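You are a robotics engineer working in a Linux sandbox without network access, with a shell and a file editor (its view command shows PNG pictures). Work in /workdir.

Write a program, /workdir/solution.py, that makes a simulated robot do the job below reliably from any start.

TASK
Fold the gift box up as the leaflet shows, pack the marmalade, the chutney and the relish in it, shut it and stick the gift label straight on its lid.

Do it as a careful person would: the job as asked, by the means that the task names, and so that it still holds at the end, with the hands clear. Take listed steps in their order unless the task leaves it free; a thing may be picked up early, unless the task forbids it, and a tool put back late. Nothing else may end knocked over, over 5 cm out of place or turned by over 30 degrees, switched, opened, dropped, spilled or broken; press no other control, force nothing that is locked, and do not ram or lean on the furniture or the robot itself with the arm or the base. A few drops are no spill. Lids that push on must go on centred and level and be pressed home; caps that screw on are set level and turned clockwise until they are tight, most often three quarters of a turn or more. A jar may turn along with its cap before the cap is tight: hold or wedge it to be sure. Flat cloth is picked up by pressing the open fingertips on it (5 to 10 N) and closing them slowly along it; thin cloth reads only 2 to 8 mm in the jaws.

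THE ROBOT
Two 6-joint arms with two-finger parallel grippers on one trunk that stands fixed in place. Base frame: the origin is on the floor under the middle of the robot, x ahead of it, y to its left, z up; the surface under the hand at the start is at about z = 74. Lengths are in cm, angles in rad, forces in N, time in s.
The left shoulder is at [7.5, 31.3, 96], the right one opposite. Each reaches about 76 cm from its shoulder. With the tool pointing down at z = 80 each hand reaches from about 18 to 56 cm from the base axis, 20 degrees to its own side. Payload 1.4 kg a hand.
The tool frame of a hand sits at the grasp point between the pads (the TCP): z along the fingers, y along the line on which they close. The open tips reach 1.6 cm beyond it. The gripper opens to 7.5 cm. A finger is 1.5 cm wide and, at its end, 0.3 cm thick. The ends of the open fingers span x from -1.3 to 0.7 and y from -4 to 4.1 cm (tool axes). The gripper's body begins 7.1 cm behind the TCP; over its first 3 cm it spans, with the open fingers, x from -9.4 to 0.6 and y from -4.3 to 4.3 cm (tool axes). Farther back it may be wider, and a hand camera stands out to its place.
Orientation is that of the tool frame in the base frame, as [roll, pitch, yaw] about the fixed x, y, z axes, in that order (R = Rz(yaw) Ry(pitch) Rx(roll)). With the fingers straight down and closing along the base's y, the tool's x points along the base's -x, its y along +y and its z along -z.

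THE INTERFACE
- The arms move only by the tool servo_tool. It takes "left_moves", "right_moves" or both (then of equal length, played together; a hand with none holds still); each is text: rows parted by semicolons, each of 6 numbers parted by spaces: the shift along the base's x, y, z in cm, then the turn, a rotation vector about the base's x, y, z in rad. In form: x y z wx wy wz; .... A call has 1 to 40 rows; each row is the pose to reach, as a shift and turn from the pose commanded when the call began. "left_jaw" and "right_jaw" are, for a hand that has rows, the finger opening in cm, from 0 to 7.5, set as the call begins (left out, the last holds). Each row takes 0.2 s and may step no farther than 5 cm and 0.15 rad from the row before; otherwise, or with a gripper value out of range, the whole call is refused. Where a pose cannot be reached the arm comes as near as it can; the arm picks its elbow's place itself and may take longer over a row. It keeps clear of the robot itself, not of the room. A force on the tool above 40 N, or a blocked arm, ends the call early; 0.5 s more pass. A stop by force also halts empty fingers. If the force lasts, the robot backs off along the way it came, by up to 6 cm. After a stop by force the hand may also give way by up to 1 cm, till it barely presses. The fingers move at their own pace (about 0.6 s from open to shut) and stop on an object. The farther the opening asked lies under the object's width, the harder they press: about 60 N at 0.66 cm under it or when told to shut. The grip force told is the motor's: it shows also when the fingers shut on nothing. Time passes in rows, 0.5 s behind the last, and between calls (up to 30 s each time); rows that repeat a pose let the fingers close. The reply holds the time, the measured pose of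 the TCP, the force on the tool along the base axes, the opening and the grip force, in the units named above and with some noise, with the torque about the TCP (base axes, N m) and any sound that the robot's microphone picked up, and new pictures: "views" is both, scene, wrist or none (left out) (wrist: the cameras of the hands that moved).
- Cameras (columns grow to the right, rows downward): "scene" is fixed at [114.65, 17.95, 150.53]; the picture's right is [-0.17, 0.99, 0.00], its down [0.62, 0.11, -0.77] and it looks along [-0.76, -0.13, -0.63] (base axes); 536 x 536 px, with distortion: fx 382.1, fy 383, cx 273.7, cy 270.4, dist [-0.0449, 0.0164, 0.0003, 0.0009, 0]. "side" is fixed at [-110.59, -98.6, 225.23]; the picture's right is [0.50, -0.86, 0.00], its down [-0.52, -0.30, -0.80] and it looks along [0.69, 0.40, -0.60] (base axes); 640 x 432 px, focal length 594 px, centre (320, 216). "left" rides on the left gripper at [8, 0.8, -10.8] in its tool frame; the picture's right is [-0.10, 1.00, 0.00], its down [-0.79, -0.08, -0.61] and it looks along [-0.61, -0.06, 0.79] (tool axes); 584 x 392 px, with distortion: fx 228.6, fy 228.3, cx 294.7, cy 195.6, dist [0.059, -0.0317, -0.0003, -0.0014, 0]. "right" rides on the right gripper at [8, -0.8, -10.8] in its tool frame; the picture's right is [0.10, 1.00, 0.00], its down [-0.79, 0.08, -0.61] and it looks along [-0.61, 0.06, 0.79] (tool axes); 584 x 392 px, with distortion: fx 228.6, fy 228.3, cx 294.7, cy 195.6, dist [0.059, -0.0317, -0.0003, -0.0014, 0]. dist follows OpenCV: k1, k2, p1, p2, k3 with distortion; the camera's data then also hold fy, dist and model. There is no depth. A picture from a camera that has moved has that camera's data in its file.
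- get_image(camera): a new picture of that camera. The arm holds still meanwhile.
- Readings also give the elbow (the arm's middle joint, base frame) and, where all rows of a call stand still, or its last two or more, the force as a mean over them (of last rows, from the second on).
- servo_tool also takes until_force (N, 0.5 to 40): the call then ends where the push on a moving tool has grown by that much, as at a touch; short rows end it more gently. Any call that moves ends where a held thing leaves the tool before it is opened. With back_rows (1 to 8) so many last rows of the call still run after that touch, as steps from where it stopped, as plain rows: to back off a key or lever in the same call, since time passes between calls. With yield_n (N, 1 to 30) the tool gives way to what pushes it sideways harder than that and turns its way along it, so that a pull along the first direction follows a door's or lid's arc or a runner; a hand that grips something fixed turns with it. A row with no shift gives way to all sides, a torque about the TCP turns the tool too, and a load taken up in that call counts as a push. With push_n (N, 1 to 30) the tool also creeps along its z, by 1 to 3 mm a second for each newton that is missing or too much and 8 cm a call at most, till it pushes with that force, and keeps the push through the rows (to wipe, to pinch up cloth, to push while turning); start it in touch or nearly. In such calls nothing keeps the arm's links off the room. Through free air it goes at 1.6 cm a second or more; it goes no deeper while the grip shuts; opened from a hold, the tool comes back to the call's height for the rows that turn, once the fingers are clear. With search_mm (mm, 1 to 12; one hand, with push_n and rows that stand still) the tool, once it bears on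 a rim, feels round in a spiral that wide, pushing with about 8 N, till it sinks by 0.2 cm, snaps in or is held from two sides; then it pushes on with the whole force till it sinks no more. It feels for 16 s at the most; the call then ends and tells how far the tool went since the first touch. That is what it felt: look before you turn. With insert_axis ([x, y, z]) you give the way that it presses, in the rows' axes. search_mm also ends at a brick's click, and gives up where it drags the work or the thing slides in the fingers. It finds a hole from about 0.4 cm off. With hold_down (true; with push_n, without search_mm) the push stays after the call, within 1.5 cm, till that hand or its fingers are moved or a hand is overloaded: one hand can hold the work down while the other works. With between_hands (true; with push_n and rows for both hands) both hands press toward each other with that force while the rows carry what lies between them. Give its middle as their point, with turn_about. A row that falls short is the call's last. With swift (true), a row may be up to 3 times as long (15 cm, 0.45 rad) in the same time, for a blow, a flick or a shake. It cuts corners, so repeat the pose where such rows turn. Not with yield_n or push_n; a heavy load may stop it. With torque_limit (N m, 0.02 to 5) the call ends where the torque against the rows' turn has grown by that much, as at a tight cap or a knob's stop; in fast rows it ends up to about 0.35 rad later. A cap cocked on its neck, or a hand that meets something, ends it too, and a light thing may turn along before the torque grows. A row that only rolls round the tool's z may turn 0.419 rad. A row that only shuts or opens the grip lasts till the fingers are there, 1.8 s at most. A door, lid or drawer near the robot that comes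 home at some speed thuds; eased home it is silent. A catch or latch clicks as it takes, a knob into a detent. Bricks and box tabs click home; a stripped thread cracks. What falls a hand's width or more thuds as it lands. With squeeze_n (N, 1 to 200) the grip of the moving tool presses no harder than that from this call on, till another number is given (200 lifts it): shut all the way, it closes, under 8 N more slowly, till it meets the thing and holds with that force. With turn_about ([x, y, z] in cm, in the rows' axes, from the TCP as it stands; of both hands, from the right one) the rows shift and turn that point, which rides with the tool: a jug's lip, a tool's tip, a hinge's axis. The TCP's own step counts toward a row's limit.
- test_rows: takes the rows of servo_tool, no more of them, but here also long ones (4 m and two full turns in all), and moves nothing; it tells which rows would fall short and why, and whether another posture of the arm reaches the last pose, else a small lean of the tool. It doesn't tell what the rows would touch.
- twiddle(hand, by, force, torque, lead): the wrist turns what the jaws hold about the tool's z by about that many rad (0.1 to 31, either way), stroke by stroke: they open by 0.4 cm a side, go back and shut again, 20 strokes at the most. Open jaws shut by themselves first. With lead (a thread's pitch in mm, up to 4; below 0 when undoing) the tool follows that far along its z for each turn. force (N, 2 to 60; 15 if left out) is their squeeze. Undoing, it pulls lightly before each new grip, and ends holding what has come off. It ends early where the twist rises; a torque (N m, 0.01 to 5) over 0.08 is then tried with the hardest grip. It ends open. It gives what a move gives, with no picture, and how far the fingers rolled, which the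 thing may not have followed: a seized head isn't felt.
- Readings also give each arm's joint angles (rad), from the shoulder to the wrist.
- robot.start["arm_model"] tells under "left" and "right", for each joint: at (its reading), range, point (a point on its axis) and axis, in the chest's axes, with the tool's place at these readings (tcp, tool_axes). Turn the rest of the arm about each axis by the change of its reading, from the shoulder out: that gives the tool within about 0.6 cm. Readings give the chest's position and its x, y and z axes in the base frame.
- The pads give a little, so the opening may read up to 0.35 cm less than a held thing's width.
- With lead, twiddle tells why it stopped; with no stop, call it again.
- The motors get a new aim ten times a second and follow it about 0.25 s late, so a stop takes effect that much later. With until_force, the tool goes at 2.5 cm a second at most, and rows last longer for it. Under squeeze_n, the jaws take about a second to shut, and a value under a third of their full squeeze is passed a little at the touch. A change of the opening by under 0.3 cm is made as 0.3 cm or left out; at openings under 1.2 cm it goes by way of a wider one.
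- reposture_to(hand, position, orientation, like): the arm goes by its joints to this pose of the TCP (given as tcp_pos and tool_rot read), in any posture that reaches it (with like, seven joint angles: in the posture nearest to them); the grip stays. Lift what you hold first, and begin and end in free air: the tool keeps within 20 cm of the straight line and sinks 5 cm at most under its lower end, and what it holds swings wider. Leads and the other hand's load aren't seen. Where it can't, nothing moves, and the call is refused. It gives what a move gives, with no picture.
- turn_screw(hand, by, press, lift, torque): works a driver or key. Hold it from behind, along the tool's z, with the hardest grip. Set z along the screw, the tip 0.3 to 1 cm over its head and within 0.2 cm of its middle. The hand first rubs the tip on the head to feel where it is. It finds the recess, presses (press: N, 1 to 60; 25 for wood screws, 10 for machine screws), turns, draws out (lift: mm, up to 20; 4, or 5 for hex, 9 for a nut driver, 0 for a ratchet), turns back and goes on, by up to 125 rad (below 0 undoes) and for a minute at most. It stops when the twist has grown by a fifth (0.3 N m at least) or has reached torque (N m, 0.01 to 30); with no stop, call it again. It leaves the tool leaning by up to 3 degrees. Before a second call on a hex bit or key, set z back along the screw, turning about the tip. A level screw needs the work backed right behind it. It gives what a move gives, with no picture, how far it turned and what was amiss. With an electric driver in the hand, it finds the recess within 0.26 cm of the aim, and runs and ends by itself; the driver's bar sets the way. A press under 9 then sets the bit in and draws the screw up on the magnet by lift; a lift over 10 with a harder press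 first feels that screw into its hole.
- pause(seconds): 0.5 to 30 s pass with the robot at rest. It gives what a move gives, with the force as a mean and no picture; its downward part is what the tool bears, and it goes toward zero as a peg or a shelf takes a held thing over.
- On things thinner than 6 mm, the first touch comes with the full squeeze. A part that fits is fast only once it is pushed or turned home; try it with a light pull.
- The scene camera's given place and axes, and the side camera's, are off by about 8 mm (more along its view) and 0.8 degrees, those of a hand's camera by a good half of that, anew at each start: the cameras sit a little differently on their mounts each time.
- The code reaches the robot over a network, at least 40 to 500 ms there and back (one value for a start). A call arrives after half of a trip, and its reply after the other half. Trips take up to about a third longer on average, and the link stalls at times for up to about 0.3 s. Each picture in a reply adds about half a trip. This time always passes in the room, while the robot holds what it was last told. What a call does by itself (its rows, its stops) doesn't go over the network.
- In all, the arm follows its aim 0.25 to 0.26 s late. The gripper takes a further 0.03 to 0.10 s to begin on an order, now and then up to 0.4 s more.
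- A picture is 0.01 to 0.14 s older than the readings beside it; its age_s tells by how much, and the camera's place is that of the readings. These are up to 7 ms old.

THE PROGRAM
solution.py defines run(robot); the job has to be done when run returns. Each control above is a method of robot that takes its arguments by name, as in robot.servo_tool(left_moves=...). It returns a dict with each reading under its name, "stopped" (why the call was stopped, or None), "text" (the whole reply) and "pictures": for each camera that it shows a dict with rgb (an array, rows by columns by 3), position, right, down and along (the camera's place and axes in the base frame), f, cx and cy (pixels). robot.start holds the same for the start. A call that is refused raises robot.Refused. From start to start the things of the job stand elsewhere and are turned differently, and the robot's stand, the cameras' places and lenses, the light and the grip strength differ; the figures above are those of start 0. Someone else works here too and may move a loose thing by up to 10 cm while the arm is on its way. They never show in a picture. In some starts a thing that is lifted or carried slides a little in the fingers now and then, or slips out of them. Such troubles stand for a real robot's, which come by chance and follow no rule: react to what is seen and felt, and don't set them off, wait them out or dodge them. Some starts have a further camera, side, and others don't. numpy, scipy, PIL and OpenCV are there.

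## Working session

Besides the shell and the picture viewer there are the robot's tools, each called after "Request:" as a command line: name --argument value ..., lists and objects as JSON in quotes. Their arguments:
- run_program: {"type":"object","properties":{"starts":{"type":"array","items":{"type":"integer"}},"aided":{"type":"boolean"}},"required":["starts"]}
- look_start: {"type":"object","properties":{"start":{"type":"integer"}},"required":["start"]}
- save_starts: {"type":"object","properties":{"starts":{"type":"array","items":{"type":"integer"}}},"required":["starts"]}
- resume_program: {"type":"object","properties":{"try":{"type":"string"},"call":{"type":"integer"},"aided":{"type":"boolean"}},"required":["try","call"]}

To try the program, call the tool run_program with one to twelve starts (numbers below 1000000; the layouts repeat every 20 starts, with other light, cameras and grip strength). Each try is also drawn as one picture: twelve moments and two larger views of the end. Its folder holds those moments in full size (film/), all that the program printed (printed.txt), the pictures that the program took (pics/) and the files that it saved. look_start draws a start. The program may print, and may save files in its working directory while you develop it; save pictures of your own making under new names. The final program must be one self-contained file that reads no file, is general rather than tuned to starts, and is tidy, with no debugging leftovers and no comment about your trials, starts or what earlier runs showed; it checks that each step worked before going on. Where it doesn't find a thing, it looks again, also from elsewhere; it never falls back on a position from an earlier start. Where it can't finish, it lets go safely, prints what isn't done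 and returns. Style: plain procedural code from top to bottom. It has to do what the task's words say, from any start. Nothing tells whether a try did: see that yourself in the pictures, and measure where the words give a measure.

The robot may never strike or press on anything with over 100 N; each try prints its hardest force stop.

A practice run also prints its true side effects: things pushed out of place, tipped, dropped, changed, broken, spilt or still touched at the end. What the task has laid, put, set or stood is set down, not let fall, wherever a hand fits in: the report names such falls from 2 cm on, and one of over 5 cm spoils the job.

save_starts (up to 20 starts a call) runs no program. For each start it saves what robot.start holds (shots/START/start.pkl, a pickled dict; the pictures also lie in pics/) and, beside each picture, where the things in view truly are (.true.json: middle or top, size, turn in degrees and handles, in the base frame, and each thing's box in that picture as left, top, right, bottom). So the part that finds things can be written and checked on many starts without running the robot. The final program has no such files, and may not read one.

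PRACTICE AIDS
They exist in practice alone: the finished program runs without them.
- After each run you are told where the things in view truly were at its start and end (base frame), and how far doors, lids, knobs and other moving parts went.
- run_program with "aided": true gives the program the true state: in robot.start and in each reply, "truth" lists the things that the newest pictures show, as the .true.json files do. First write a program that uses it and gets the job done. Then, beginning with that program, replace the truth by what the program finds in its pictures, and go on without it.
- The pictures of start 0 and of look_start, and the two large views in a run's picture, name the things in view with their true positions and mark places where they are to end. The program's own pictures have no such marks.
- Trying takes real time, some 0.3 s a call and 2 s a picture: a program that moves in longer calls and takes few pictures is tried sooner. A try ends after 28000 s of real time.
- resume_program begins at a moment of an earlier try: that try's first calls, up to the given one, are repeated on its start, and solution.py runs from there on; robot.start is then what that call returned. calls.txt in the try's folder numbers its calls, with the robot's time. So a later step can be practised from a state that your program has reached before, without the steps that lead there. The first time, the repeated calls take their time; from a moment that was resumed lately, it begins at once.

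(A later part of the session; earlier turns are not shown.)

```bash
cd /workdir; cat src/a_kin.py src/b_box.py
```

```text
"""Folds the gift box, packs the three jars, shuts the lid and sticks the label on it."""
import re
from collections import namedtuple
from contextlib import suppress
from copy import deepcopy
from functools import lru_cache, partial
from itertools import groupby

import cv2
import numpy as np
from scipy.optimize import least_squares
from scipy.spatial.distance import cdist
from scipy.spatial.transform import Rotation

DEG = np.pi / 180
TABLE = 74.0
SIDE = {'left': 1, 'right': -1}
EX, EY, EZ = np.eye(3)
ZERO = np.zeros(3)
S = {}  # what is known of the robot and of the things on the table


class Trouble(Exception):
    """A step could not be done."""


# ---------------------------------------------------------------- poses

def unit(v):
    return np.asarray(v, float) / np.linalg.norm(v, axis=-1, keepdims=True)


def wrap(angle):
    return (angle + np.pi) % (2 * np.pi) - np.pi


def turn(axis, angle):
    """Rotation matrix, or a stack of them, about a unit axis."""
    angle = np.asarray(angle, float)[..., None, None]
    K = np.array([[0, -axis[2], axis[1]], [axis[2], 0, -axis[0]], [-axis[1], axis[0], 0]])
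    return np.eye(3) + np.sin(angle) * K + (1 - np.cos(angle)) * (K @ K)


def rotvec(v):
    return cv2.Rodrigues(np.asarray(v, float))[0]


def logrot(R):
    return Rotation.from_matrix(R).as_rotvec()


def pose(R, p):
    T = np.zeros(np.broadcast_shapes(np.shape(R)[:-2], np.shape(p)[:-1]) + (4, 4))
    T[..., :3, :3], T[..., :3, 3], T[..., 3, 3] = R, p, 1
    return T


def shift(p):
    return pose(np.eye(3), p)


def on_table(x, y, yaw):
    return pose(turn(EZ, yaw), [x, y, TABLE])


def heading(T):
    return np.arctan2(T[1, 0], T[0, 0])


def inv(T):
    return pose(T[:3, :3].T, -T[:3, :3].T @ T[:3, 3])


def apply(T, points):
    points = np.asarray(points, float)
    if T.ndim == 2:
        return (points.reshape(-1, 3) @ T[:3, :3].T + T[:3, 3]).reshape(points.shape)
    return points @ np.swapaxes(T[..., :3, :3], -1, -2) + (T[..., None, :3, 3] if points.ndim > 1 else T[..., :3, 3])


def nudge(T, x):
    return T @ pose(rotvec(x[3:]), x[:3])


def placed(R, p, point):
    """The pose with axes R that has its own point at p."""
    return pose(R, p - R @ np.asarray(point, float))


# ---------------------------------------------------------------- the arms' kinematics

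DOWN = np.diag([-1., 1., -1.])
TIP = np.array([0, 0, 1.6])
Q_LOW = np.array([-2.583, -1.536, 0.035, -1.536, 0.035, -2.059])
Q_HIGH = np.array([3.019, 2.059, 3.054, 1.536, 3.107, 2.059])
AXES = {hand: [-s * EZ, EY, EY, EY, s * EZ, -s * EX] for hand, s in SIDE.items()}
MASSES = [(1, 1.24, [0, 0, 13.2]), (2, 0.85, [12.2, 0, 5.4]), (3, 0.46, [5.8, 0, 3]), (4, 0.35, [3.5, 0, 0]), (5, 0.75, [9, 0, 0])]
STIFFNESS = np.array([8000., 8000, 8000, 1000, 1000, 1000])  # N cm per rad


def links(hand, q):
    """Frames of the six joints and of the tool."""
    places = [[6, 30 * SIDE[hand], 96], [2, 0, 0], [0, 0, 26.4], [24.5, 0, 6], [7.4, 0, 0], [0, 0, 0]]
    frames = [S[hand]['base']]
    for j, zero in enumerate([0, 0, np.pi / 2, 0, np.pi / 2, 0]):
        frames.append(frames[-1] @ pose(turn(AXES[hand][j], q[..., j] - zero), places[j]))
    return frames[1:] + [frames[-1] @ pose(turn(EY, np.pi / 2), [16.63, 0, -4.4])]


def fk(hand, q):
    return links(hand, q)[-1]


def ik(hand, T):
    """Joint angles for tool poses, and the least margin to a limit (below 0: out of reach)."""
    s, T = SIDE[hand], inv(S[hand]['base']) @ T
    x, y, z = np.moveaxis(apply(T, [-4.4, 0, -16.63]) - [6, 30 * s, 96], -1, 0)
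    yaw = np.arctan2(y, x)
    R = turn(EZ, -yaw) @ T[..., :3, :3] @ turn(EY, -np.pi / 2)
    pitch = wrap(np.arctan2(-R[..., 2, 0], R[..., 0, 0]) - np.pi / 2) + np.pi / 2
    aside = np.arcsin(np.clip(R[..., 1, 0], -1, 1))
    R = turn(EZ, -aside) @ turn(EY, -pitch) @ R
    roll = np.arctan2(R[..., 2, 1], R[..., 1, 1])
    out, up = np.hypot(x, y) - 2 - 7.4 * np.cos(pitch), z + 7.4 * np.sin(pitch)
    upper, fore, span = 26.4, np.hypot(24.5, 6), np.hypot(out, up)
    bend = np.arccos(np.clip((span ** 2 - upper ** 2 - fore ** 2) / (2 * upper * fore), -1, 1))
    shoulder = np.arctan2(out, up) - np.arctan2(fore * np.sin(bend), upper + fore * np.cos(bend))
    elbow = bend + np.arctan2(6, 24.5)
    q = np.stack([-s * yaw, shoulder, elbow, pitch - shoulder - elbow + np.pi / 2, np.pi / 2 + s * aside, -s * roll], -1)
    return q, np.minimum(np.minimum(q - Q_LOW, Q_HIGH - q).min(-1), (upper + fore - span) / 10)


def give(hand, q, force, point):
    """How far the joints give when a point of the tool pushes with a force."""
    frames = links(hand, q)
    at = (frames[6][..., :3, :3] @ np.asarray(point)[..., None])[..., 0] + frames[6][..., :3, 3]
    torques = [(np.cross(at - T[..., :3, 3], force) * (T[..., :3, :3] @ axis)).sum(-1) for T, axis in zip(frames, AXES[hand])]
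    return np.stack(torques, -1) / STIFFNESS


def gravity(hand, q):
    """Torques of the arm's own weight, in N m."""
    frames, torques = links(hand, q), np.zeros(6)
    for k, mass, middle in MASSES:
        for j in range(1, k + 1):
            axis, arm = frames[j][:3, :3] @ AXES[hand][j], apply(frames[k], middle) - frames[j][:3, 3]
            torques[j] += 0.0981 * mass * (arm[0] * axis[1] - arm[1] * axis[0])
    return torques


# ---------------------------------------------------------------- the blank
# The box's frame: x from the front wall to the back wall, y to the left, z up from the table.

CARD = 0.28
Panel = namedtuple('Panel', 'parent hinge out corners')  # as it lies flat: a point of its crease, the way from there, its outline


def whole(half):
    return half + [(x, -y) for x, y in half[::-1] if y]


def cut_blank():
    panels = {'base': (None, (0, 0), EX, whole([(-5.65, 9.82), (5.65, 9.82)])),
              'front': ('base', (-5.65, 0), -EX, whole([(-12.1, 9.49), (-5.65, 9.49)])),
              'back': ('base', (5.65, 0), EX, whole([(5.65, 9.49), (12.13, 9.49)])),
              'lid': ('back', (12.13, 0), EX, whole([(12.13, 8.72), (23.13, 8.72)])),
              'tuck': ('lid', (23.13, 0), EX, whole([(23.13, 8.25), (26.9, 8.25), (27.9, 7.98), (28.63, 7.25), (28.9, 6.25)]))}
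    ear = [(6.1, 9.49), (6.1, 14.25), (6.5, 14.67), (10.27, 14.67), (11.78, 12.1), (11.9, 9.49)]
    wing = [(12.4, 8.72), (12.85, 10.45), (13.9, 11.93), (15.4, 13.15), (17.1, 14.25), (20.42, 14.25), (22.4, 8.72)]
    for side, s in SIDE.items():
        for name, parent, x, corners in [('front ear', 'front', -5.65, [(-x, y) for x, y in ear[::-1]]), ('back ear', 'back', 5.65, ear), ('wing', 'lid', 12.13, wing),
                                         ('outer', 'base', 0, [(-5.77, 9.82), (-5.77, 16.33), (5.77, 16.33), (5.77, 9.82)]),
                                         ('top', side + ' outer', 0, [(-5.39, 16.33), (-5.39, 17), (5.39, 17), (5.39, 16.33)]),
                                         ('inner', side + ' top', 0, [(-5.39, 17), (-5.09, 23.2), (5.09, 23.2), (5.39, 17)])]:
            panels[side + ' ' + name] = (parent, (x, s * corners[0][1]), s * EY, [(x, s * y) for x, y in corners[::s]])
    return {name: Panel(parent, np.r_[hinge, CARD / 2], out, np.array(corners)) for name, (parent, hinge, out, corners) in panels.items()}


PANELS = cut_blank()


@lru_cache(4096)
def hinged(name, degrees):
    panel = PANELS[name]
    return placed(turn([panel.out[1], -panel.out[0], 0], degrees * DEG), panel.hinge, panel.hinge)


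def panel_frames(changes=None):
    """For each panel, the pose that takes it from the flat blank to where it is; changes may give other folds (degrees) and another 'box' pose."""
    folds = {**S['folds'], 'box': S['box'], **(changes or {})}
    frames = {None: folds['box']}
    for name, panel in PANELS.items():
        frames[name] = frames[panel.parent] @ hinged(name, folds[name])
    del frames[None]
    return frames


def crease(name, changes=None):
    """Frame on a panel's crease: x along the unfolded panel, y along the crease, z to the side that it folds to."""
    panel = PANELS[name]
    return panel_frames(changes)[panel.parent] @ pose(np.array([panel.out, np.cross(EZ, panel.out), EZ]).T, panel.hinge)


def lying(least=0.97):
    """The panels that are about level."""
    return tuple(name for name, frame in panel_frames().items() if abs(frame[2, 2]) > least)


def folded(degrees):
    return turn(-EY, np.asarray(degrees) * DEG)


def edge_normals(corners):
    along = unit(np.roll(corners, -1, 0) - corners)
    return np.c_[-along[:, 1], along[:, 0]]


def outside(corners, points):
    """About how far points lie outside a convex, clockwise outline."""
    normals = edge_normals(corners)
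    beyond = normals @ np.reshape(points[..., :2], (-1, 2)).T - (corners * normals).sum(1)[:, None]
    return beyond.max(0).reshape(points.shape[:-1])


def panel_length(name):
    return ((PANELS[name].corners - PANELS[name].hinge[:2]) @ PANELS[name].out[:2]).max()


def roll(side):
    """How far a side's inner wall is turned against its outer wall."""
    return S['folds'][side + ' top'] + S['folds'][side + ' inner']


def locked(side):
    return S[side]['clicked'] and S['folds'][side + ' outer'] > 75


def shut():
    return bool(S['folds']['lid'] > 78)


def fast(name):
    """Whether a crease that is hard to see is held at a right angle by the locked sides."""
    side = name.split()[0]
    return all(map(locked, SIDE)) if name in ('front', 'back') else side in SIDE and locked(side) and name.endswith(('ear', 'top', 'inner'))


def rest_after(name, degrees):
    """Where a panel springs back to from an angle."""
    return max(S['folds'][name], 0.58 * (degrees - 14)) if degrees >= 0 else min(S['folds'][name], 0.58 * (degrees + 14))


def resistance(name, degrees, farthest=None):
    """The torque, in N cm, with which a crease resists being held at an angle, also on the way back from a farther one; it softens as it takes a set."""
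    panel, rest = PANELS[name], rest_after(name, farthest or degrees)
    return np.ptp(panel.corners @ panel.out[1::-1]) * (np.interp(abs(rest), [0, 27], [0.073, 0.0125]) * (degrees - rest) + 0.08 * np.sign(degrees - (farthest or rest)))


def note_fold(name, degrees):
    S['folds'][name] = rest_after(name, degrees)


# ---------------------------------------------------------------- room to move

def balls(xs, ys, zs, radius, margin):
    return [(x, y, z, radius, margin) for x in xs for y in ys for z in zs]


FINGER = np.array(balls([-.3, .3], [.15], [1.35], .3, .2) + balls([-1.1, -.4, .2], [.2], [.5], .4, .25) + balls([-2, -1, .1], [.35], [-.6], .5, .3)
                  + balls([-3.1, -1.6, -.1], [.5], [-1.9], .7, .4) + balls([-4.4, -2.4, -.4], [.85], [-3.3], 1, .5)
                  + balls([-6.6, -4.6, -2.6, -.7], [1.25], [-4.9], 1.3, .6) + balls([-8.2, -5.7, -3.2, -.9], [1.4], [-6.4], 1.6, .7))
PALM = np.array(balls([-8, -5.6, -3.2, -.9], [-2.9, 0, 2.9], [-7.4], 1.7, .7) + balls([-4.4], [0], [-10.5, -13.5, -16.6], 3.3, .9)
                + balls([0, 2, 4, 6], [0], [-12.4], 1.2, .9) + balls([8.6], [0], [-11.8], 2.1, .9))
WRIST = np.array([(3.7, 0, 1, 3.6, 1.2), (3.2, 0, 6.5, 3.8, 1.2), (7.4, 0, 6.5, 4.1, 1.2)])
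FOREARM = np.array([(0, 0, 0, 6.5, 1.2), (4.5, 0, 5, 5.2, 1.2), (24.5, 0, 6, 4.5, 1.2)] + balls([8, 12, 16, 20], [0], [6], 3.8, 1.2))
LOAD = np.array([(-4.4, 0, -12, 3.1, 1)])  # while the hand is empty, this ball lies within it
RADII, MARGINS = np.concatenate([FINGER, FINGER, PALM, LOAD, WRIST, FOREARM])[:, 3:].T
ON_FINGER = np.arange(len(RADII)) < 2 * len(FINGER)
ON_CAMERA = 2 * len(FINGER) + len(PALM) - 1
BULKY = (RADII > 0.9) | (RADII < 0.35)
Block = namedtuple('Block', 'pose low high')
TRUNK = [Block(np.eye(4), [-8, -43, 80], [17, 43, 86]), Block(np.eye(4), [-5, -5, 80], [5, 5, 200])]

# A tool pose, the jaws' opening, the push and the tool's point that gives it, the folds that differ there and the panels that the fingers may touch.
Step = namedtuple('Step', 'pose jaw force point folds touch', defaults=(0, ZERO, TIP, None, ()))


def other(hand):
    return 'left' if hand == 'right' else 'right'


def body(hand, q, jaw):
    """Middles of the balls that cover the arm from its elbow on."""
    frames = links(hand, q)
    finger = FINGER[:, :3] + np.multiply.outer(jaw, EY / 2)[..., None, :]
    parts = [(6, finger), (6, finger * [1, -1, 1]), (6, PALM[:, :3]), (6, [S[hand]['load']]), (3, WRIST[:, :3]), (2, FOREARM[:, :3])]
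    return np.concatenate([apply(frames[k], points) for k, points in parts], -2)


def block_distance(block, points):
    points = np.moveaxis(apply(inv(block.pose), points), -1, 0)
    beyond = np.array([np.maximum(low - part, part - high) for part, low, high in zip(points, block.low, block.high)])
    return np.sqrt((np.maximum(beyond, 0) ** 2).sum(0)) + np.minimum(beyond.max(0), 0)


def panel_distance(name, frame, points):
    points = apply(inv(frame), points)
    return np.hypot(np.maximum(outside(PANELS[name].corners, points), 0), points[..., 2] - CARD / 2) - CARD / 2


def arms_gap(middles, others):
    these = middles[..., BULKY, :]
    gaps = (cdist(others[BULKY], these.reshape(-1, 3)) - RADII[BULKY, None]).min(0)
    return (gaps.reshape(these.shape[:-1]) - RADII[BULKY]).min(-1)


def bodies(hand, step):
    """The arm's balls as they truly are and as they are commanded, and the least margin to a joint's limit."""
    q, margin = ik(hand, step.pose)
    middles = body(hand, q, step.jaw)
    q = q - S[hand]['offset'] + (give(hand, q, step.force, step.point) if np.any(step.force) else 0)
    aimed = apply(inv(S[hand]['base']), body(hand, q, step.jaw))
    return middles, aimed, np.minimum(margin, np.minimum(q - Q_LOW, Q_HIGH - q).min(-1))


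def arms_slack(these, those):
    return np.minimum(arms_gap(these[0], those[0]) - 1.5, arms_gap(these[1], those[1]) - 2.5)


def card_slack(middles, frames, touch):
    gaps = [panel_distance(name, frame, middles) + (name in touch) * ON_FINGER * 9 for name, frame in frames.items()]
    return (np.min(gaps, 0) - RADII - MARGINS).min(-1)


def slack(hand, step, alone=False):
    """Room to spare, in cm, for a step or a stack of like steps; below 0 the arm is too near to something or to a limit."""
    middles, aimed, margin = bodies(hand, step)
    gaps = np.min([middles[..., 2] - TABLE + 0.6 * ON_FINGER] + [block_distance(block, middles) - S['caution'] for block in S['blocks'].values()], 0)
    own = np.linalg.norm(aimed[..., ON_CAMERA, None, :] - aimed[..., -len(FOREARM):, :], axis=-1) - RADII[ON_CAMERA] - FOREARM[:, 3]
    borne = 1 - outside(S['table'], step.pose[..., :3, 3]) + 999 * (np.asarray(step.force)[..., 2] > -5)
    return np.min([(gaps - RADII - MARGINS).min(-1), borne, card_slack(middles, panel_frames(step.folds), step.touch), 20 * margin - 1 - S['caution'], own.min(-1) - 0.5]
                  + [(block_distance(block, points) - RADII).min(-1) - 0.8 - S['caution'] for block in TRUNK for points in (middles, aimed)]
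                  + ([] if alone else [arms_slack((middles, aimed), S[other(hand)]['body'])]), 0)


def slack_of_reachable(hand, step, wanted=True, alone=False):
    spare = np.full(len(step.pose), -9.0)
    able = wanted & (ik(hand, step.pose)[1] > 0.04)
    if able.any():
        parts = [np.asarray(part)[able] if np.ndim(part) > plain else part for part, plain in zip(step, (2, 0, 1, 1))]
        spare[able] = slack(hand, Step(*parts, *step[4:]), alone)
    return spare


def tightness(spare):
    return np.exp(-2 * np.maximum(spare, -8))


def rate(hand, plans, alone):
    """The room that each of several plans with like steps has at each step; alone leaves the other arm aside."""
    spare = [np.zeros(len(plans))]
    for steps in zip(*plans):
        stack = Step(*(np.array(part) for part in list(zip(*steps))[:4]), *steps[0][4:])
        spare.append(slack_of_reachable(hand, stack, spare[-1] > -2, alone))
    return np.array(spare[1:])


def joint_distance(a, b):
    return np.linalg.norm((a - b) * [40, 40, 35, 25, 20, 10], axis=-1)


def joint_line(a, b, spacing):
    return np.linspace(a, b, int(joint_distance(a, b) / spacing) + 2)[1:]


def find_way(hand, start, goal, jaw):
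    """Joint angles to pass through on a free way: two random trees are grown till they meet, and the corners are cut."""
    def spare(q):
        T = fk(hand, q)
        return np.stack([slack(hand, Step(T, jaw)), (apply(T, TIP)[..., 2] - TABLE) / 2.5], -1)
    ends = [(q, spare(q) - 0.15) for q in (start, goal)]

    def free(a, b):
        q = joint_line(a, b, 1.0)
        return (spare(q) >= np.min([np.minimum(room + 0.06 * joint_distance(q, end)[:, None], 1.0) for end, room in ends], 0)).all()
    if free(start, goal):
        return [goal]
    chance = np.random.default_rng(0)
    trees = [[[start]], [[goal]]]
    for count in range(3000):
        tree, far_tree = trees[count % 2], trees[1 - count % 2]
        branch = tree[chance.integers(len(tree))]
        size = chance.choice([2, 5, 10])
        T = fk(hand, branch[-1])
        q, margin = ik(hand, pose(rotvec(chance.normal(0, 0.03 * size, 3)) @ T[:3, :3], T[:3, 3] + size * (chance.normal(0, 0.7, 3) + 0.6 * EZ)))
        if margin < 0.1 or not free(branch[-1], q):
            continue
        tree.append(branch + [q])
        for far in sorted(far_tree, key=lambda far: joint_distance(far[-1], q))[:3]:
            if free(q, far[-1]):
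                way = (tree[-1] + far[::-1])[::-1 if count % 2 else 1]
                short, at = [], 0
                while at < len(way) - 1:
                    at = next(k for k in range(len(way) - 1, at, -1) if k == at + 1 or free(way[at], way[k]))
                    short.append(way[at])
                return short
    raise Trouble('the %s hand finds no free way' % hand)
```

```bash
cd /workdir; cat src/c_ctl.py; cat src/z_dbg.py dev/h.py
```

```text
# ---------------------------------------------------------------- moving the soft arms

FLEX = np.array([0, 0.03, 0.01, 0.19, 0.26, 0]) * DEG  # bend that the motors don't read, per N m
PLAY = np.array([0.17, 0.03, 0.03, 0.11, 0.15, 0]) * DEG  # and play that they don't read
DRAG = np.array([0.35, 1.15, 1.05, 0.85, 0.95, 0.87]) * DEG  # how far friction keeps each joint behind its aim


def motor_angles(hand):
    return np.delete(np.array(S['reply'][hand + '_joint angles']), 2)


def unread(hand, q):
    torques = gravity(hand, q)
    return S[hand]['offset'] + FLEX * torques + PLAY * np.r_[-S[hand]['swung'], np.tanh(20 * torques[1:])]


def true_angles(hand):
    q = motor_angles(hand)
    return q + unread(hand, q)


def where(hand):
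    return fk(hand, true_angles(hand)) if S['robot'] else S[hand]['goal'].pose


def as_read(hand, q):
    return inv(S[hand]['base']) @ fk(hand, q)


def opening(hand):
    return S['reply'][hand + '_finger_gap'] if S['robot'] else S[hand]['goal'].jaw


def check(condition, complaint):
    """In a rehearsal, all goes as planned."""
    if S['robot'] and not condition:
        raise Trouble(complaint)


def set_goal(hand, step):
    S[hand].update(goal=step, body=bodies(hand, step))


def anchor(hand):
    """Gives the arm its present pose as an absolute aim, so that later rows start from a known pose."""
    q = np.clip(motor_angles(hand), Q_LOW + 0.02, Q_HIGH - 0.02)
    T = as_read(hand, q)
    with suppress(S['robot'].Refused):
        S['reply'] = S['robot'].reposture_to(hand=hand, position=T[:3, 3].tolist(), like=np.insert(q, 2, 0).tolist(),
                                             orientation=Rotation.from_matrix(T[:3, :3]).as_euler('xyz').tolist())
    S[hand].update(aim=T, want=q, way=np.zeros(6))
    set_goal(hand, S[hand]['goal']._replace(pose=where(hand), force=ZERO))


def begin(robot):
    start = robot.start
    cameras = {name: camera_pose(picture) for name, picture in start['pictures'].items()}
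    S.update(robot=robot, reply=start, cameras=cameras, caution=0, retry=0, tries=[], patience=4, views=[], blocks={}, table=rectangle(0, 99, 99), folds=dict.fromkeys(PANELS, 0), most=dict.fromkeys(PANELS, 0))
    for hand in SIDE:
        T = pose(Rotation.from_euler('xyz', start[hand + '_tool_rot']).as_matrix(), start[hand + '_tcp_pos'])
        S[hand] = dict(offset=np.zeros(6), base=np.eye(4), stand=np.eye(4), swung=0, mount=inv(T) @ cameras.pop(hand), drag=DRAG, bias=np.zeros(6),
                       goal=Step(T, opening(hand)), holding=False, laden=False, clicked=False, load=LOAD[0, :3])
        anchor(hand)


def between(A, B, t):
    return placed(rotvec(t * logrot(B[:3, :3] @ A[:3, :3].T)) @ A[:3, :3], (1 - t) * apply(A, TIP) + t * apply(B, TIP), TIP)


def apart(A, B):
    return max(np.linalg.norm(apply(A, p) - apply(B, p)) for p in (TIP, ZERO)), np.linalg.norm(logrot(B[:3, :3] @ A[:3, :3].T))


def aim_for(hand, T, force, point):
    """The pose to command so that the tool truly comes to T against the joints' friction and pushes with force."""
    arm = S[hand]
    q = ik(hand, T)[0]
    q = q - unread(hand, q) + give(hand, q, force, point)
    change = (q - arm['want']) / (0.15 * DEG)
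    arm.update(way=np.clip(arm['way'] + change, -1, 1), swung=np.clip(arm['swung'] + 0.3 * change[0], -1, 1), want=q)
    drag = arm['drag'] * [1, 0.28 + 0.1 * abs(gravity(hand, q)[1]), 1, 1, 1, 1]
    return as_read(hand, np.clip(q + arm['way'] * drag + arm['bias'], Q_LOW + 0.005, Q_HIGH - 0.005))


def rows_to(aims):
    """The aims of each hand, with as many aims between them as the limits on a row ask for."""
    rows = {hand: [S[hand]['aim']] for hand in aims}
    for together in zip(*aims.values()):
        count = max(int(max(length / 4.6, angle / 0.145)) + 1 for length, angle in (apart(rows[hand][-1], T) for hand, T in zip(aims, together)))
        for hand, T in zip(aims, together):
            rows[hand] += [between(rows[hand][-1], T, (k + 1) / count) for k in range(count)]
    return {hand: poses[1:] for hand, poses in rows.items()}


def send(aims, **options):
    """Plays lists of aims, one list for each hand. Card that only brushes past both fingers can stop a call, which is then taken up again."""
    actor = S[next(iter(aims))]
    while S['robot'] and all(aims.values()):
        rows = rows_to(aims)
        for hand in rows:
            start, part = S[hand]['aim'], rows[hand][:40]
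            options[hand + '_moves'] = '; '.join(' '.join('%.5f' % v for v in np.r_[T[:3, 3] - start[:3, 3], logrot(T[:3, :3] @ start[:3, :3].T)]) for T in part)
            S[hand]['aim'] = part[-1]
        reply = S['reply'] = S['robot'].servo_tool(**options)
        stop, done = reply['stopped'], 40
        actor['clicked'] |= 'click' in reply['text']
        if any(float(cm) + 8 * float(rad) > 1.5 for cm, rad in re.findall(r'short by ([\d.]+) cm and ([\d.]+) rad', reply['text'])):
            stop = 'out of reach'
        if stop:
            rows = {hand: rows.get(hand, [S[hand]['aim']] * max(map(len, rows.values()))) for hand in SIDE}
            goals = {hand: S[hand]['goal'] for hand in SIDE}
            for hand in SIDE:
                anchor(hand)
            lost = re.search(r'(\d*) \((\w+) hand\): the held thing left', stop)
            if not lost or S[lost[2]]['laden']:
                raise Trouble('a move ended early: ' + stop)
            done = int(lost[1] or len(part)) - 1
            for hand in SIDE:
                set_goal(hand, goals[hand])
        aims = {hand: poses[done:] for hand, poses in rows.items()}


def move(ways, pace=1.0, spin=0.035, rest=1, **options):
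    """Takes hands through lists of steps, at pace cm and spin rad a row; the jaws go to the last step's opening at once. A hand that holds the box pushes back."""
    if not S['robot']:
        for hand, steps in ways.items():
            set_goal(hand, steps[-1])
        return
    for hand, steps in list(ways.items()):
        holder = S[other(hand)]
        if holder['holding'] and not holder['goal'].jaw and any(np.any(step.force) for step in steps + [S[hand]['goal']]):
            ways.setdefault(other(hand), [holder['goal']._replace(force=np.r_[-step.force[:2], holder['goal'].force[2]]) for step in steps])
    aims = {hand: [] for hand in ways}
    for hand in ways:
        S[hand]['want'] = motor_angles(hand)
        if ways[hand][-1].jaw != S[hand]['goal'].jaw:
            options[hand + '_jaw'] = float(np.clip(ways[hand][-1].jaw, 0, 7.5))
    for together in zip(*ways.values()):
        legs = [(hand, S[hand]['goal'], step) for hand, step in zip(ways, together)]
        count = max(int(max(*np.divide(apart(a.pose, b.pose), [pace, spin]), np.linalg.norm(b.force - a.force) / 3) - 1e-6) + 1 for _, a, b in legs)
        for hand, a, b in legs:
            aims[hand] += [aim_for(hand, between(a.pose, b.pose, t), a.force + t * (b.force - a.force), b.point) for t in np.arange(1, count + 1) / count]
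            set_goal(hand, b)
    send({hand: rows + rows[-1:] * rest for hand, rows in aims.items()}, **options)


def play(hand, steps, **options):
    """Takes a hand through steps, with a call for each opening of the jaws."""
    for _, part in groupby(steps, lambda step: step.jaw):
        move({hand: list(part)}, **options)


def set_jaw(hand, jaw, rows=3, **options):
    """Moves the fingers alone."""
    set_goal(hand, S[hand]['goal']._replace(jaw=jaw))
    send({hand: [S[hand]['aim']] * rows}, **{hand + '_jaw': float(np.clip(jaw, 0, 7.5))}, **options)


def let_go(hand):
    """Takes a hand off the card that it presses or grips."""
    arm, goal = S[hand], S[hand]['goal']
    arm['holding'] = False
    if (goal.touch or np.any(goal.force)) and not arm['laden']:
        jaw = max(goal.jaw, 3.5 * bool(goal.touch))
        if jaw > goal.jaw or np.any(goal.force):
            move({hand: [Step(goal.pose, jaw)]}, rest=0, squeeze_n=200)
        ends = np.array([shift(far * unit(up * EZ - goal.pose[:3, 2])) @ goal.pose for far in (4, 6, 8) for up in (0, 0.5, 3)] + [goal.pose])
        room = np.minimum(slack(hand, Step(ends, jaw)), slack(hand, Step(ends)))
        if room[-1] < 0.2:
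            move({hand: [Step(ends[np.argmax(np.minimum(room[:-1], 0.2))], jaw)]}, rest=0)
        set_goal(hand, Step(*arm['goal'][:2]))


def route(hand, step):
    """Joint angles, one set for each row, that take a hand through free air to a step."""
    way = [true_angles(hand)]
    way += find_way(hand, way[0], ik(hand, step.pose)[0], step.jaw)
    rows = [way[:1]]
    for a, b in zip(way, way[1:]):
        poses = fk(hand, np.linspace(a, b, 13))
        paces = np.interp(apply(poses, TIP)[1:, 2] - TABLE, [1.5, 5], [1.5, 4])
        spent = np.cumsum([0] + [max(np.divide(apart(*pair), [pace, 0.135])) + 1e-6 for pace, *pair in zip(paces, poses, poses[1:])])
        rows += [a + np.outer(np.interp(np.linspace(0, spent[-1], int(spent[-1]) + 2)[1:], spent, np.linspace(0, 1, 13)), b - a), [b]]
    return np.concatenate(rows)


def stagger(routes, jaws):
    """Routes of one length, in which the second hand sets out as early as it safely may."""
    (first, these), (second, those) = routes.items()
    gaps = np.array([arms_gap(body(second, those, jaws[second]), middles) for middles in body(first, these, jaws[first])])
    for wait in range(len(these)):
        times = np.arange(max(len(these), wait + len(those)))
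        i, j = np.minimum(times, len(these) - 1), np.clip(times - wait, 0, len(those) - 1)
        if (gaps[i, j] > 6)[(i < len(these) - 1) & (j > 0)].all():
            return {first: these[i], second: those[j]}


def hindered(hand, steps):
    return min(arms_slack(bodies(hand, step), S[other(hand)]['body']) for step in steps) < 1.5


def busy(hand):
    return S[hand]['laden'] or bool(S[hand]['goal'].touch) or np.any(S[hand]['goal'].force)


def travel(plans, may_park=True):
    """Takes hands through free air to the first of their steps, and an idle hand out of the way of those steps."""
    hands = sorted(plans, key=lambda hand: hindered(hand, plans[hand][:1]))
    for hand in hands:
        let_go(hand)
        S[hand]['base'] = S[hand]['stand']
    if not busy(other(hands[0])) and hindered(hands[0], plans[hands[0]][:1 if hands[1:] else None]):
        park(other(hands[0]))
    starts, jaws, routes = {hand: Step(where(hand), S[hand]['goal'].jaw) for hand in hands}, {hand: plans[hand][0].jaw for hand in hands}, {}
    for hand in hands:
        try:
            routes[hand] = S['robot'] and route(hand, plans[hand][0])
        except Trouble:
            if hands[1:] or busy(other(hand)) or not may_park:
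                raise
            travel({other(hand): [parked(other(hand))]}, False)
            routes[hand] = route(hand, plans[hand][0])
        set_goal(hand, Step(*plans[hand][0][:2]))
    if S['robot']:
        for hand in hands:
            set_goal(hand, starts[hand])
        rows = stagger(routes, jaws) if hands[1:] else routes
        move({hand: [Step(T, jaws[hand]) for T in fk(hand, rows[hand][1:])] for hand in hands}, pace=4.5, spin=0.145, rest=0, squeeze_n=200)
        for hand in hands:
            learn_friction(hand, routes[hand][-1] - routes[hand][-5:][0])


def carry(hand, steps, load):
    """Travels with a thing in the fingers; load is its middle in the tool's frame."""
    S[hand]['load'] = load
    try:
        travel({hand: [step._replace(jaw=0) for step in steps]})
    finally:
        S[hand]['load'] = LOAD[0, :3]


def learn_friction(hand, moved):
    """Adapts the model of the joints' friction to where a free move has ended."""
    arm = S[hand]
    miss = np.clip(arm['want'] - motor_angles(hand), -0.8 * DEG, 0.8 * DEG) * (arm['way'] * moved > 2 * DEG)
    arm['drag'] = np.clip(arm['drag'] + 0.15 * miss * arm['way'], 0.5 * DRAG, 1.7 * DRAG)
    arm['bias'] = np.clip(arm['bias'] + 0.15 * miss, -0.5 * DEG, 0.5 * DEG)


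def parked(hand):
    return Step(pose(DOWN, [30, 38 * SIDE[hand], 98]), S[hand]['goal'].jaw)


def park(hand):
    let_go(hand)
    travel({hand: [parked(hand)]})


def lag(hand):
    goal = S[hand]['goal']
    return apply(goal.pose, goal.point) - apply(where(hand), goal.point)


def follow(hand, steps, act=play, **options):
    """Takes a hand through steps one by one, pushing the harder the more it has fallen behind."""
    extra = ZERO
    for step in steps:
        act(hand, [step._replace(force=step.force + extra)], rest=0, **options)
        extra = 0.9 * extra + 1.6 * lag(hand)
        extra = extra / max(1, np.linalg.norm(extra) / 6)

import pickle, os, time
np.set_printoptions(precision=2, suppress=True, linewidth=200)
TRUTH = {}; CALLS = [0]; REAL = {}; OFF = []; NOTES = []
LONG = {'front wall': 'front', 'back wall': 'back', 'tuck flap': 'tuck', 'lid': 'lid'}
for _s in SIDE: LONG.update({_s + ' front ear': _s + ' front ear', _s + ' back ear': _s + ' back ear', _s + ' outer wall': _s + ' outer', _s + ' wall top': _s + ' top', _s + ' inner wall': _s + ' inner', _s + ' lid wing': _s + ' wing'})
def short(n): return n if ' ' not in n else ''.join(w[0] for w in n.split())
def log(*a):
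    if S['robot'] and not OFF: print(CALLS[0], *a, file=open('log.txt', 'a'))
    elif S.get('verbose'): print(*a)
def note(t):
    NOTES.append(t); log('##' if t[0] == ' ' or not S['robot'] else '## %.0fs' % S['reply']['time_s'], t)
class Spy:
    def __init__(self, robot): self.r = robot; self.start = robot.start; self.Refused = robot.Refused
    def __getattr__(self, k):
        def f(**kw):
            t0 = time.time(); r = getattr(self.r, k)(**kw); CALLS[0] += 1; REAL.setdefault(kw.get('camera', k), []).append(time.time() - t0)
            for t in r.get('truth', []) if r.get('pictures') else []: TRUTH[t['name']] = dict(t, call=CALLS[0])
            for l in r['text'].split('\n'):
                if any(w in l for w in ('out of reach', 'sound', 'heard', 'click', 'thud')) and 'can: row 1 (' not in l: log('!!', l[:170])
            if r.get('stopped') and 'held thing' not in r['stopped']: log('!! stopped', r['stopped'][8:75], *[np.array(r[h + '_joint angles']) for h in SIDE if h in r['stopped']])
            return r
        return f
def save_state(name):
    pickle.dump(({k: v for k, v in S.items() if k not in ('robot', 'reply', 'left', 'right', 'blocks', 'tries', 'views')}, {h: dict(S[h], goal=tuple(S[h]['goal'])) for h in SIDE}, {k: tuple(b) for k, b in S['blocks'].items()}, CALLS[0]), open(name + '.pkl', 'wb'))
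def load_state(robot, path):
    a, arms, blocks, CALLS[0] = pickle.load(open('/workdir/runs/' + path + '.pkl', 'rb'))
    if '/c' in path: CALLS[0] = int(path.split('/c')[1])
    S.update(a, tries=[], patience=4, views=[], robot=None, verbose=0); S['blocks'] = {k: Block(*b) for k, b in blocks.items()}
    for h in SIDE: S[h] = dict({'clicked': S['folds'][h + ' outer'] > 75}, **arms[h]); set_goal(h, Step(*arms[h]['goal']))
    if robot: S.update(robot=Spy(robot), reply=robot.start)
def true_folds(since, T=TRUTH): return {LONG[n[9:]]: t['now'] for n, t in T.items() if 'now' in t and t['call'] > since}
def true_box(T=TRUTH):
    b = T['gift box']; yaw = (b['yaw'] + 90) * DEG
    d = [(np.arctan2(t['axis'][1], t['axis'][0]) - yaw + np.pi / 4) % (np.pi / 2) - np.pi / 4 for n, t in T.items() if 'wall' in n and t['call'] == b['call']]
    return on_table(*b['centre'][:2], yaw + np.mean(d + [0]))
def state_text(box, folds, was_box, was):
    d = inv(was_box) @ box
    return '%.0f %.0f %.0f (%.1f %.1f %.0f) ' % (*box[:2, 3], heading(box) / DEG, *d[:2, 3], heading(d) / DEG) + ' '.join('%s=%.0f(%.0f)' % (short(n), a, was[n]) for n, a in sorted(folds.items()) if abs(a - was[n]) > 3.5)
def tracked(state, fit):
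    folds = dict(zip(NAMES[1:], state[3:])); T = on_table(*state[:3] * [1, 1, DEG]); text = ''
    if 'gift box' in TRUTH:
        got = true_folds(CALLS[0] - 3); d = inv(true_box()) @ T
        for sd in SIDE:
            if sd + ' top' in got and sd + ' inner' in got and abs(got[sd + ' top'] - folds[sd + ' top']) < 25: got[sd + ' inner'] += got.pop(sd + ' top') - folds[sd + ' top']
        text = ' '.join('%s=%.0f' % (short(n), a) for n, a in got.items() if abs(a - folds[n]) > 5) + (' tilt %s' % TRUTH['gift box']['tilt'] if TRUTH['gift box']['tilt'] > 1 else '')
        if np.abs(d[:2, 3]).max() > .3 or abs(heading(d)) > DEG: text += ' off %.1f %.1f %.1f' % (*d[:2, 3], heading(d) / DEG)
    note('  > q%.2f ' % fit + state_text(T, folds, S['box'], S['folds']) + (' TRUE ' + text if text else ''))
    if S['reply']['time_s'] > LIMIT or max(sum(n.startswith(w) for n in NOTES) for w in ('shut_lid', 'press_lid', 'move_label', 'crease')) > 3: raise KeyboardInterrupt
_survey = survey
def survey(hands=tuple(SIDE)):
    _survey(hands)
    if S['robot'] and len(hands) == 2: save_state('c%d' % (CALLS[0] - 2 - len(S['cameras'])))
LIMIT = 2000


def inbox(p): return apply(inv(S['box']), p)
def descr(step):
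    T = inv(S['box']) @ step.pose
    return '(%.1f %.1f %.1f z%+.0f%+.0f%+.0f x%+.0f%+.0f%+.0f)' % (*apply(T, TIP), *T[:3, 2] * 9, *T[:3, 0] * 9)
def say(tag, hand, spare, *steps): log(' ', tag, hand[0], '%.2f' % spare, *[descr(s) for s in steps])
def why(hand, step, alone=True):
    q, m = ik(hand, step.pose); a = body(hand, q, step.jaw); q2 = q + give(hand, q, step.force, step.point); b = body(hand, q2, step.jaw)
    o = {'limit%s' % q.round(1): (20 * (min(m, (q2 - Q_LOW).min(), (Q_HIGH - q2).min()) - .05) - S['caution'], 0), 'arms': (min(arms_gap(a, S[other(hand)]['body'][0]) - 1.5, arms_gap(b, S[other(hand)]['body'][1]) - 2.5), 0)}
    def put(k, g): o[k] = (g.min(), g.argmin())
    put('table', a[:, 2] - TABLE + .6 * ON_FINGER - RADII - MARGINS)
    for k, bl in S['blocks'].items(): put(k, block_distance(bl, a) - RADII - MARGINS - S['caution'])
    for k, f in panel_frames(step.folds).items(): put(k, panel_distance(k, f, a) + 9 * (k in step.touch) * ON_FINGER - RADII - MARGINS)
    put('trunk', np.min([block_distance(bl, p) for bl in TRUNK for p in (a, b)], 0) - RADII - .8 - S['caution'])
    if alone: del o['arms']
    k = min(o, key=lambda k: o[k][0]); return '%s#%d %.2f' % (k, o[k][1], o[k][0])
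def chosen(hand, plans, spares, costs, purpose):
    if not (S['robot'] and not OFF or S.get('verbose')): return
    steps, spare = plans[costs.argmin()], spares[:, costs.argmin()]
    say(purpose, hand, spare.min(), steps[1], steps[len(steps) // 2], steps[-3])
    if spare.min() < -0.4 and S.get('verbose'):
        full = np.array([[slack(hand, s, True) for s in p] for p in plans])
        for k in np.argsort(-full.min(1))[:2]: print('    step', full[k].argmin(), descr(plans[k][full[k].argmin()]), why(hand, plans[k][full[k].argmin()]))
    elif spare.min() < 0.1: log('  tight: step', spare.argmin(), 'of', len(steps), why(hand, steps[spare.argmin()]))
def probe(hand, tag=''):
    if not S['robot']: return
    r = S['reply']; g = S[hand]['goal']
    log('   ', tag, 'at', inbox(apply(where(hand), g.point)), 'lag', S['box'][:3, :3].T @ lag(hand), 'rot', (S['box'][:3, :3].T @ logrot(g.pose[:3, :3] @ where(hand)[:3, :3].T) / DEG).round(0), 'F', (S['box'][:3, :3].T @ r[hand + '_wrist_force']).round(0), 'gap', opening(hand), r[hand + '_finger_force'])
def show(hand):
    if not S['robot']: return
    probe(hand); S['tag'] = 'show'; look('scene'); S['tag'] = None
    if TRUTH: log('     ', state_text(true_box(), true_folds(CALLS[0] - 1), S['box'], S['folds']), 'tilt', TRUTH['gift box']['tilt'])
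def label_now(tag):
    if not S['robot']: return
    S['tag'] = 'show'; look('scene'); S['tag'] = None
    if TRUTH: t = TRUTH['gift label']; log(tag, CALLS[0] - t['call'], apply(inv(true_box()), t['centre']), t['yaw'] - TRUTH['gift box']['yaw'], t['tilt'], t['foot_top_z'])
_look = look
def look(name):
    v = _look(name); enc = lambda a: cv2.imencode('.png', a.astype(np.uint8), [cv2.IMWRITE_PNG_COMPRESSION, 1])[1]
    import sys
    pickle.dump(dict(view=(enc(v.rgb), v.pose, v.lens, v.dist, v.name, enc(v.clear)), call=CALLS[0], tag=S.get('tag') or sys._getframe(1).f_code.co_name, box=S['box'], folds=dict(S['folds']), q={h: true_angles(h) for h in SIDE}, gaps={h: opening(h) for h in SIDE},
                     blocks={k: tuple(b) for k, b in S['blocks'].items()}, note=NOTES[-1:], truth={n: t for n, t in TRUTH.items() if t['call'] == CALLS[0]}), open('views.pkl', 'ab'))
    return v
def wrapped(job):
    t0 = time.time()
    try: job()
    except (Trouble, KeyboardInterrupt) as e: print('GAVE UP', e, [n for n in NOTES if n[0] != ' '][-2:])
    except Exception as e:
        import traceback; traceback.print_exc(file=open('log.txt', 'a')); print('CRASH', repr(e)[:100], traceback.extract_tb(e.__traceback__)[-1][1:3])
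    print('real %.0f cpu %.0f jobs %d' % (time.time() - t0, time.process_time(), len([n for n in NOTES if n[0] != ' '])))
    log({k: (len(v), round(sum(v))) for k, v in REAL.items()})
whole_run = run
def main():
    for step in (fold_box, pack_jars, shut_box, label_box): step()
def scratch(robot, job):
    for t in robot.start.get('truth', []): TRUTH[t['name']] = dict(t, call=0)
    wrapped(lambda: job(Spy(robot)))
def resume(robot, job):
    load_state(robot, FROM); wrapped(job)
```

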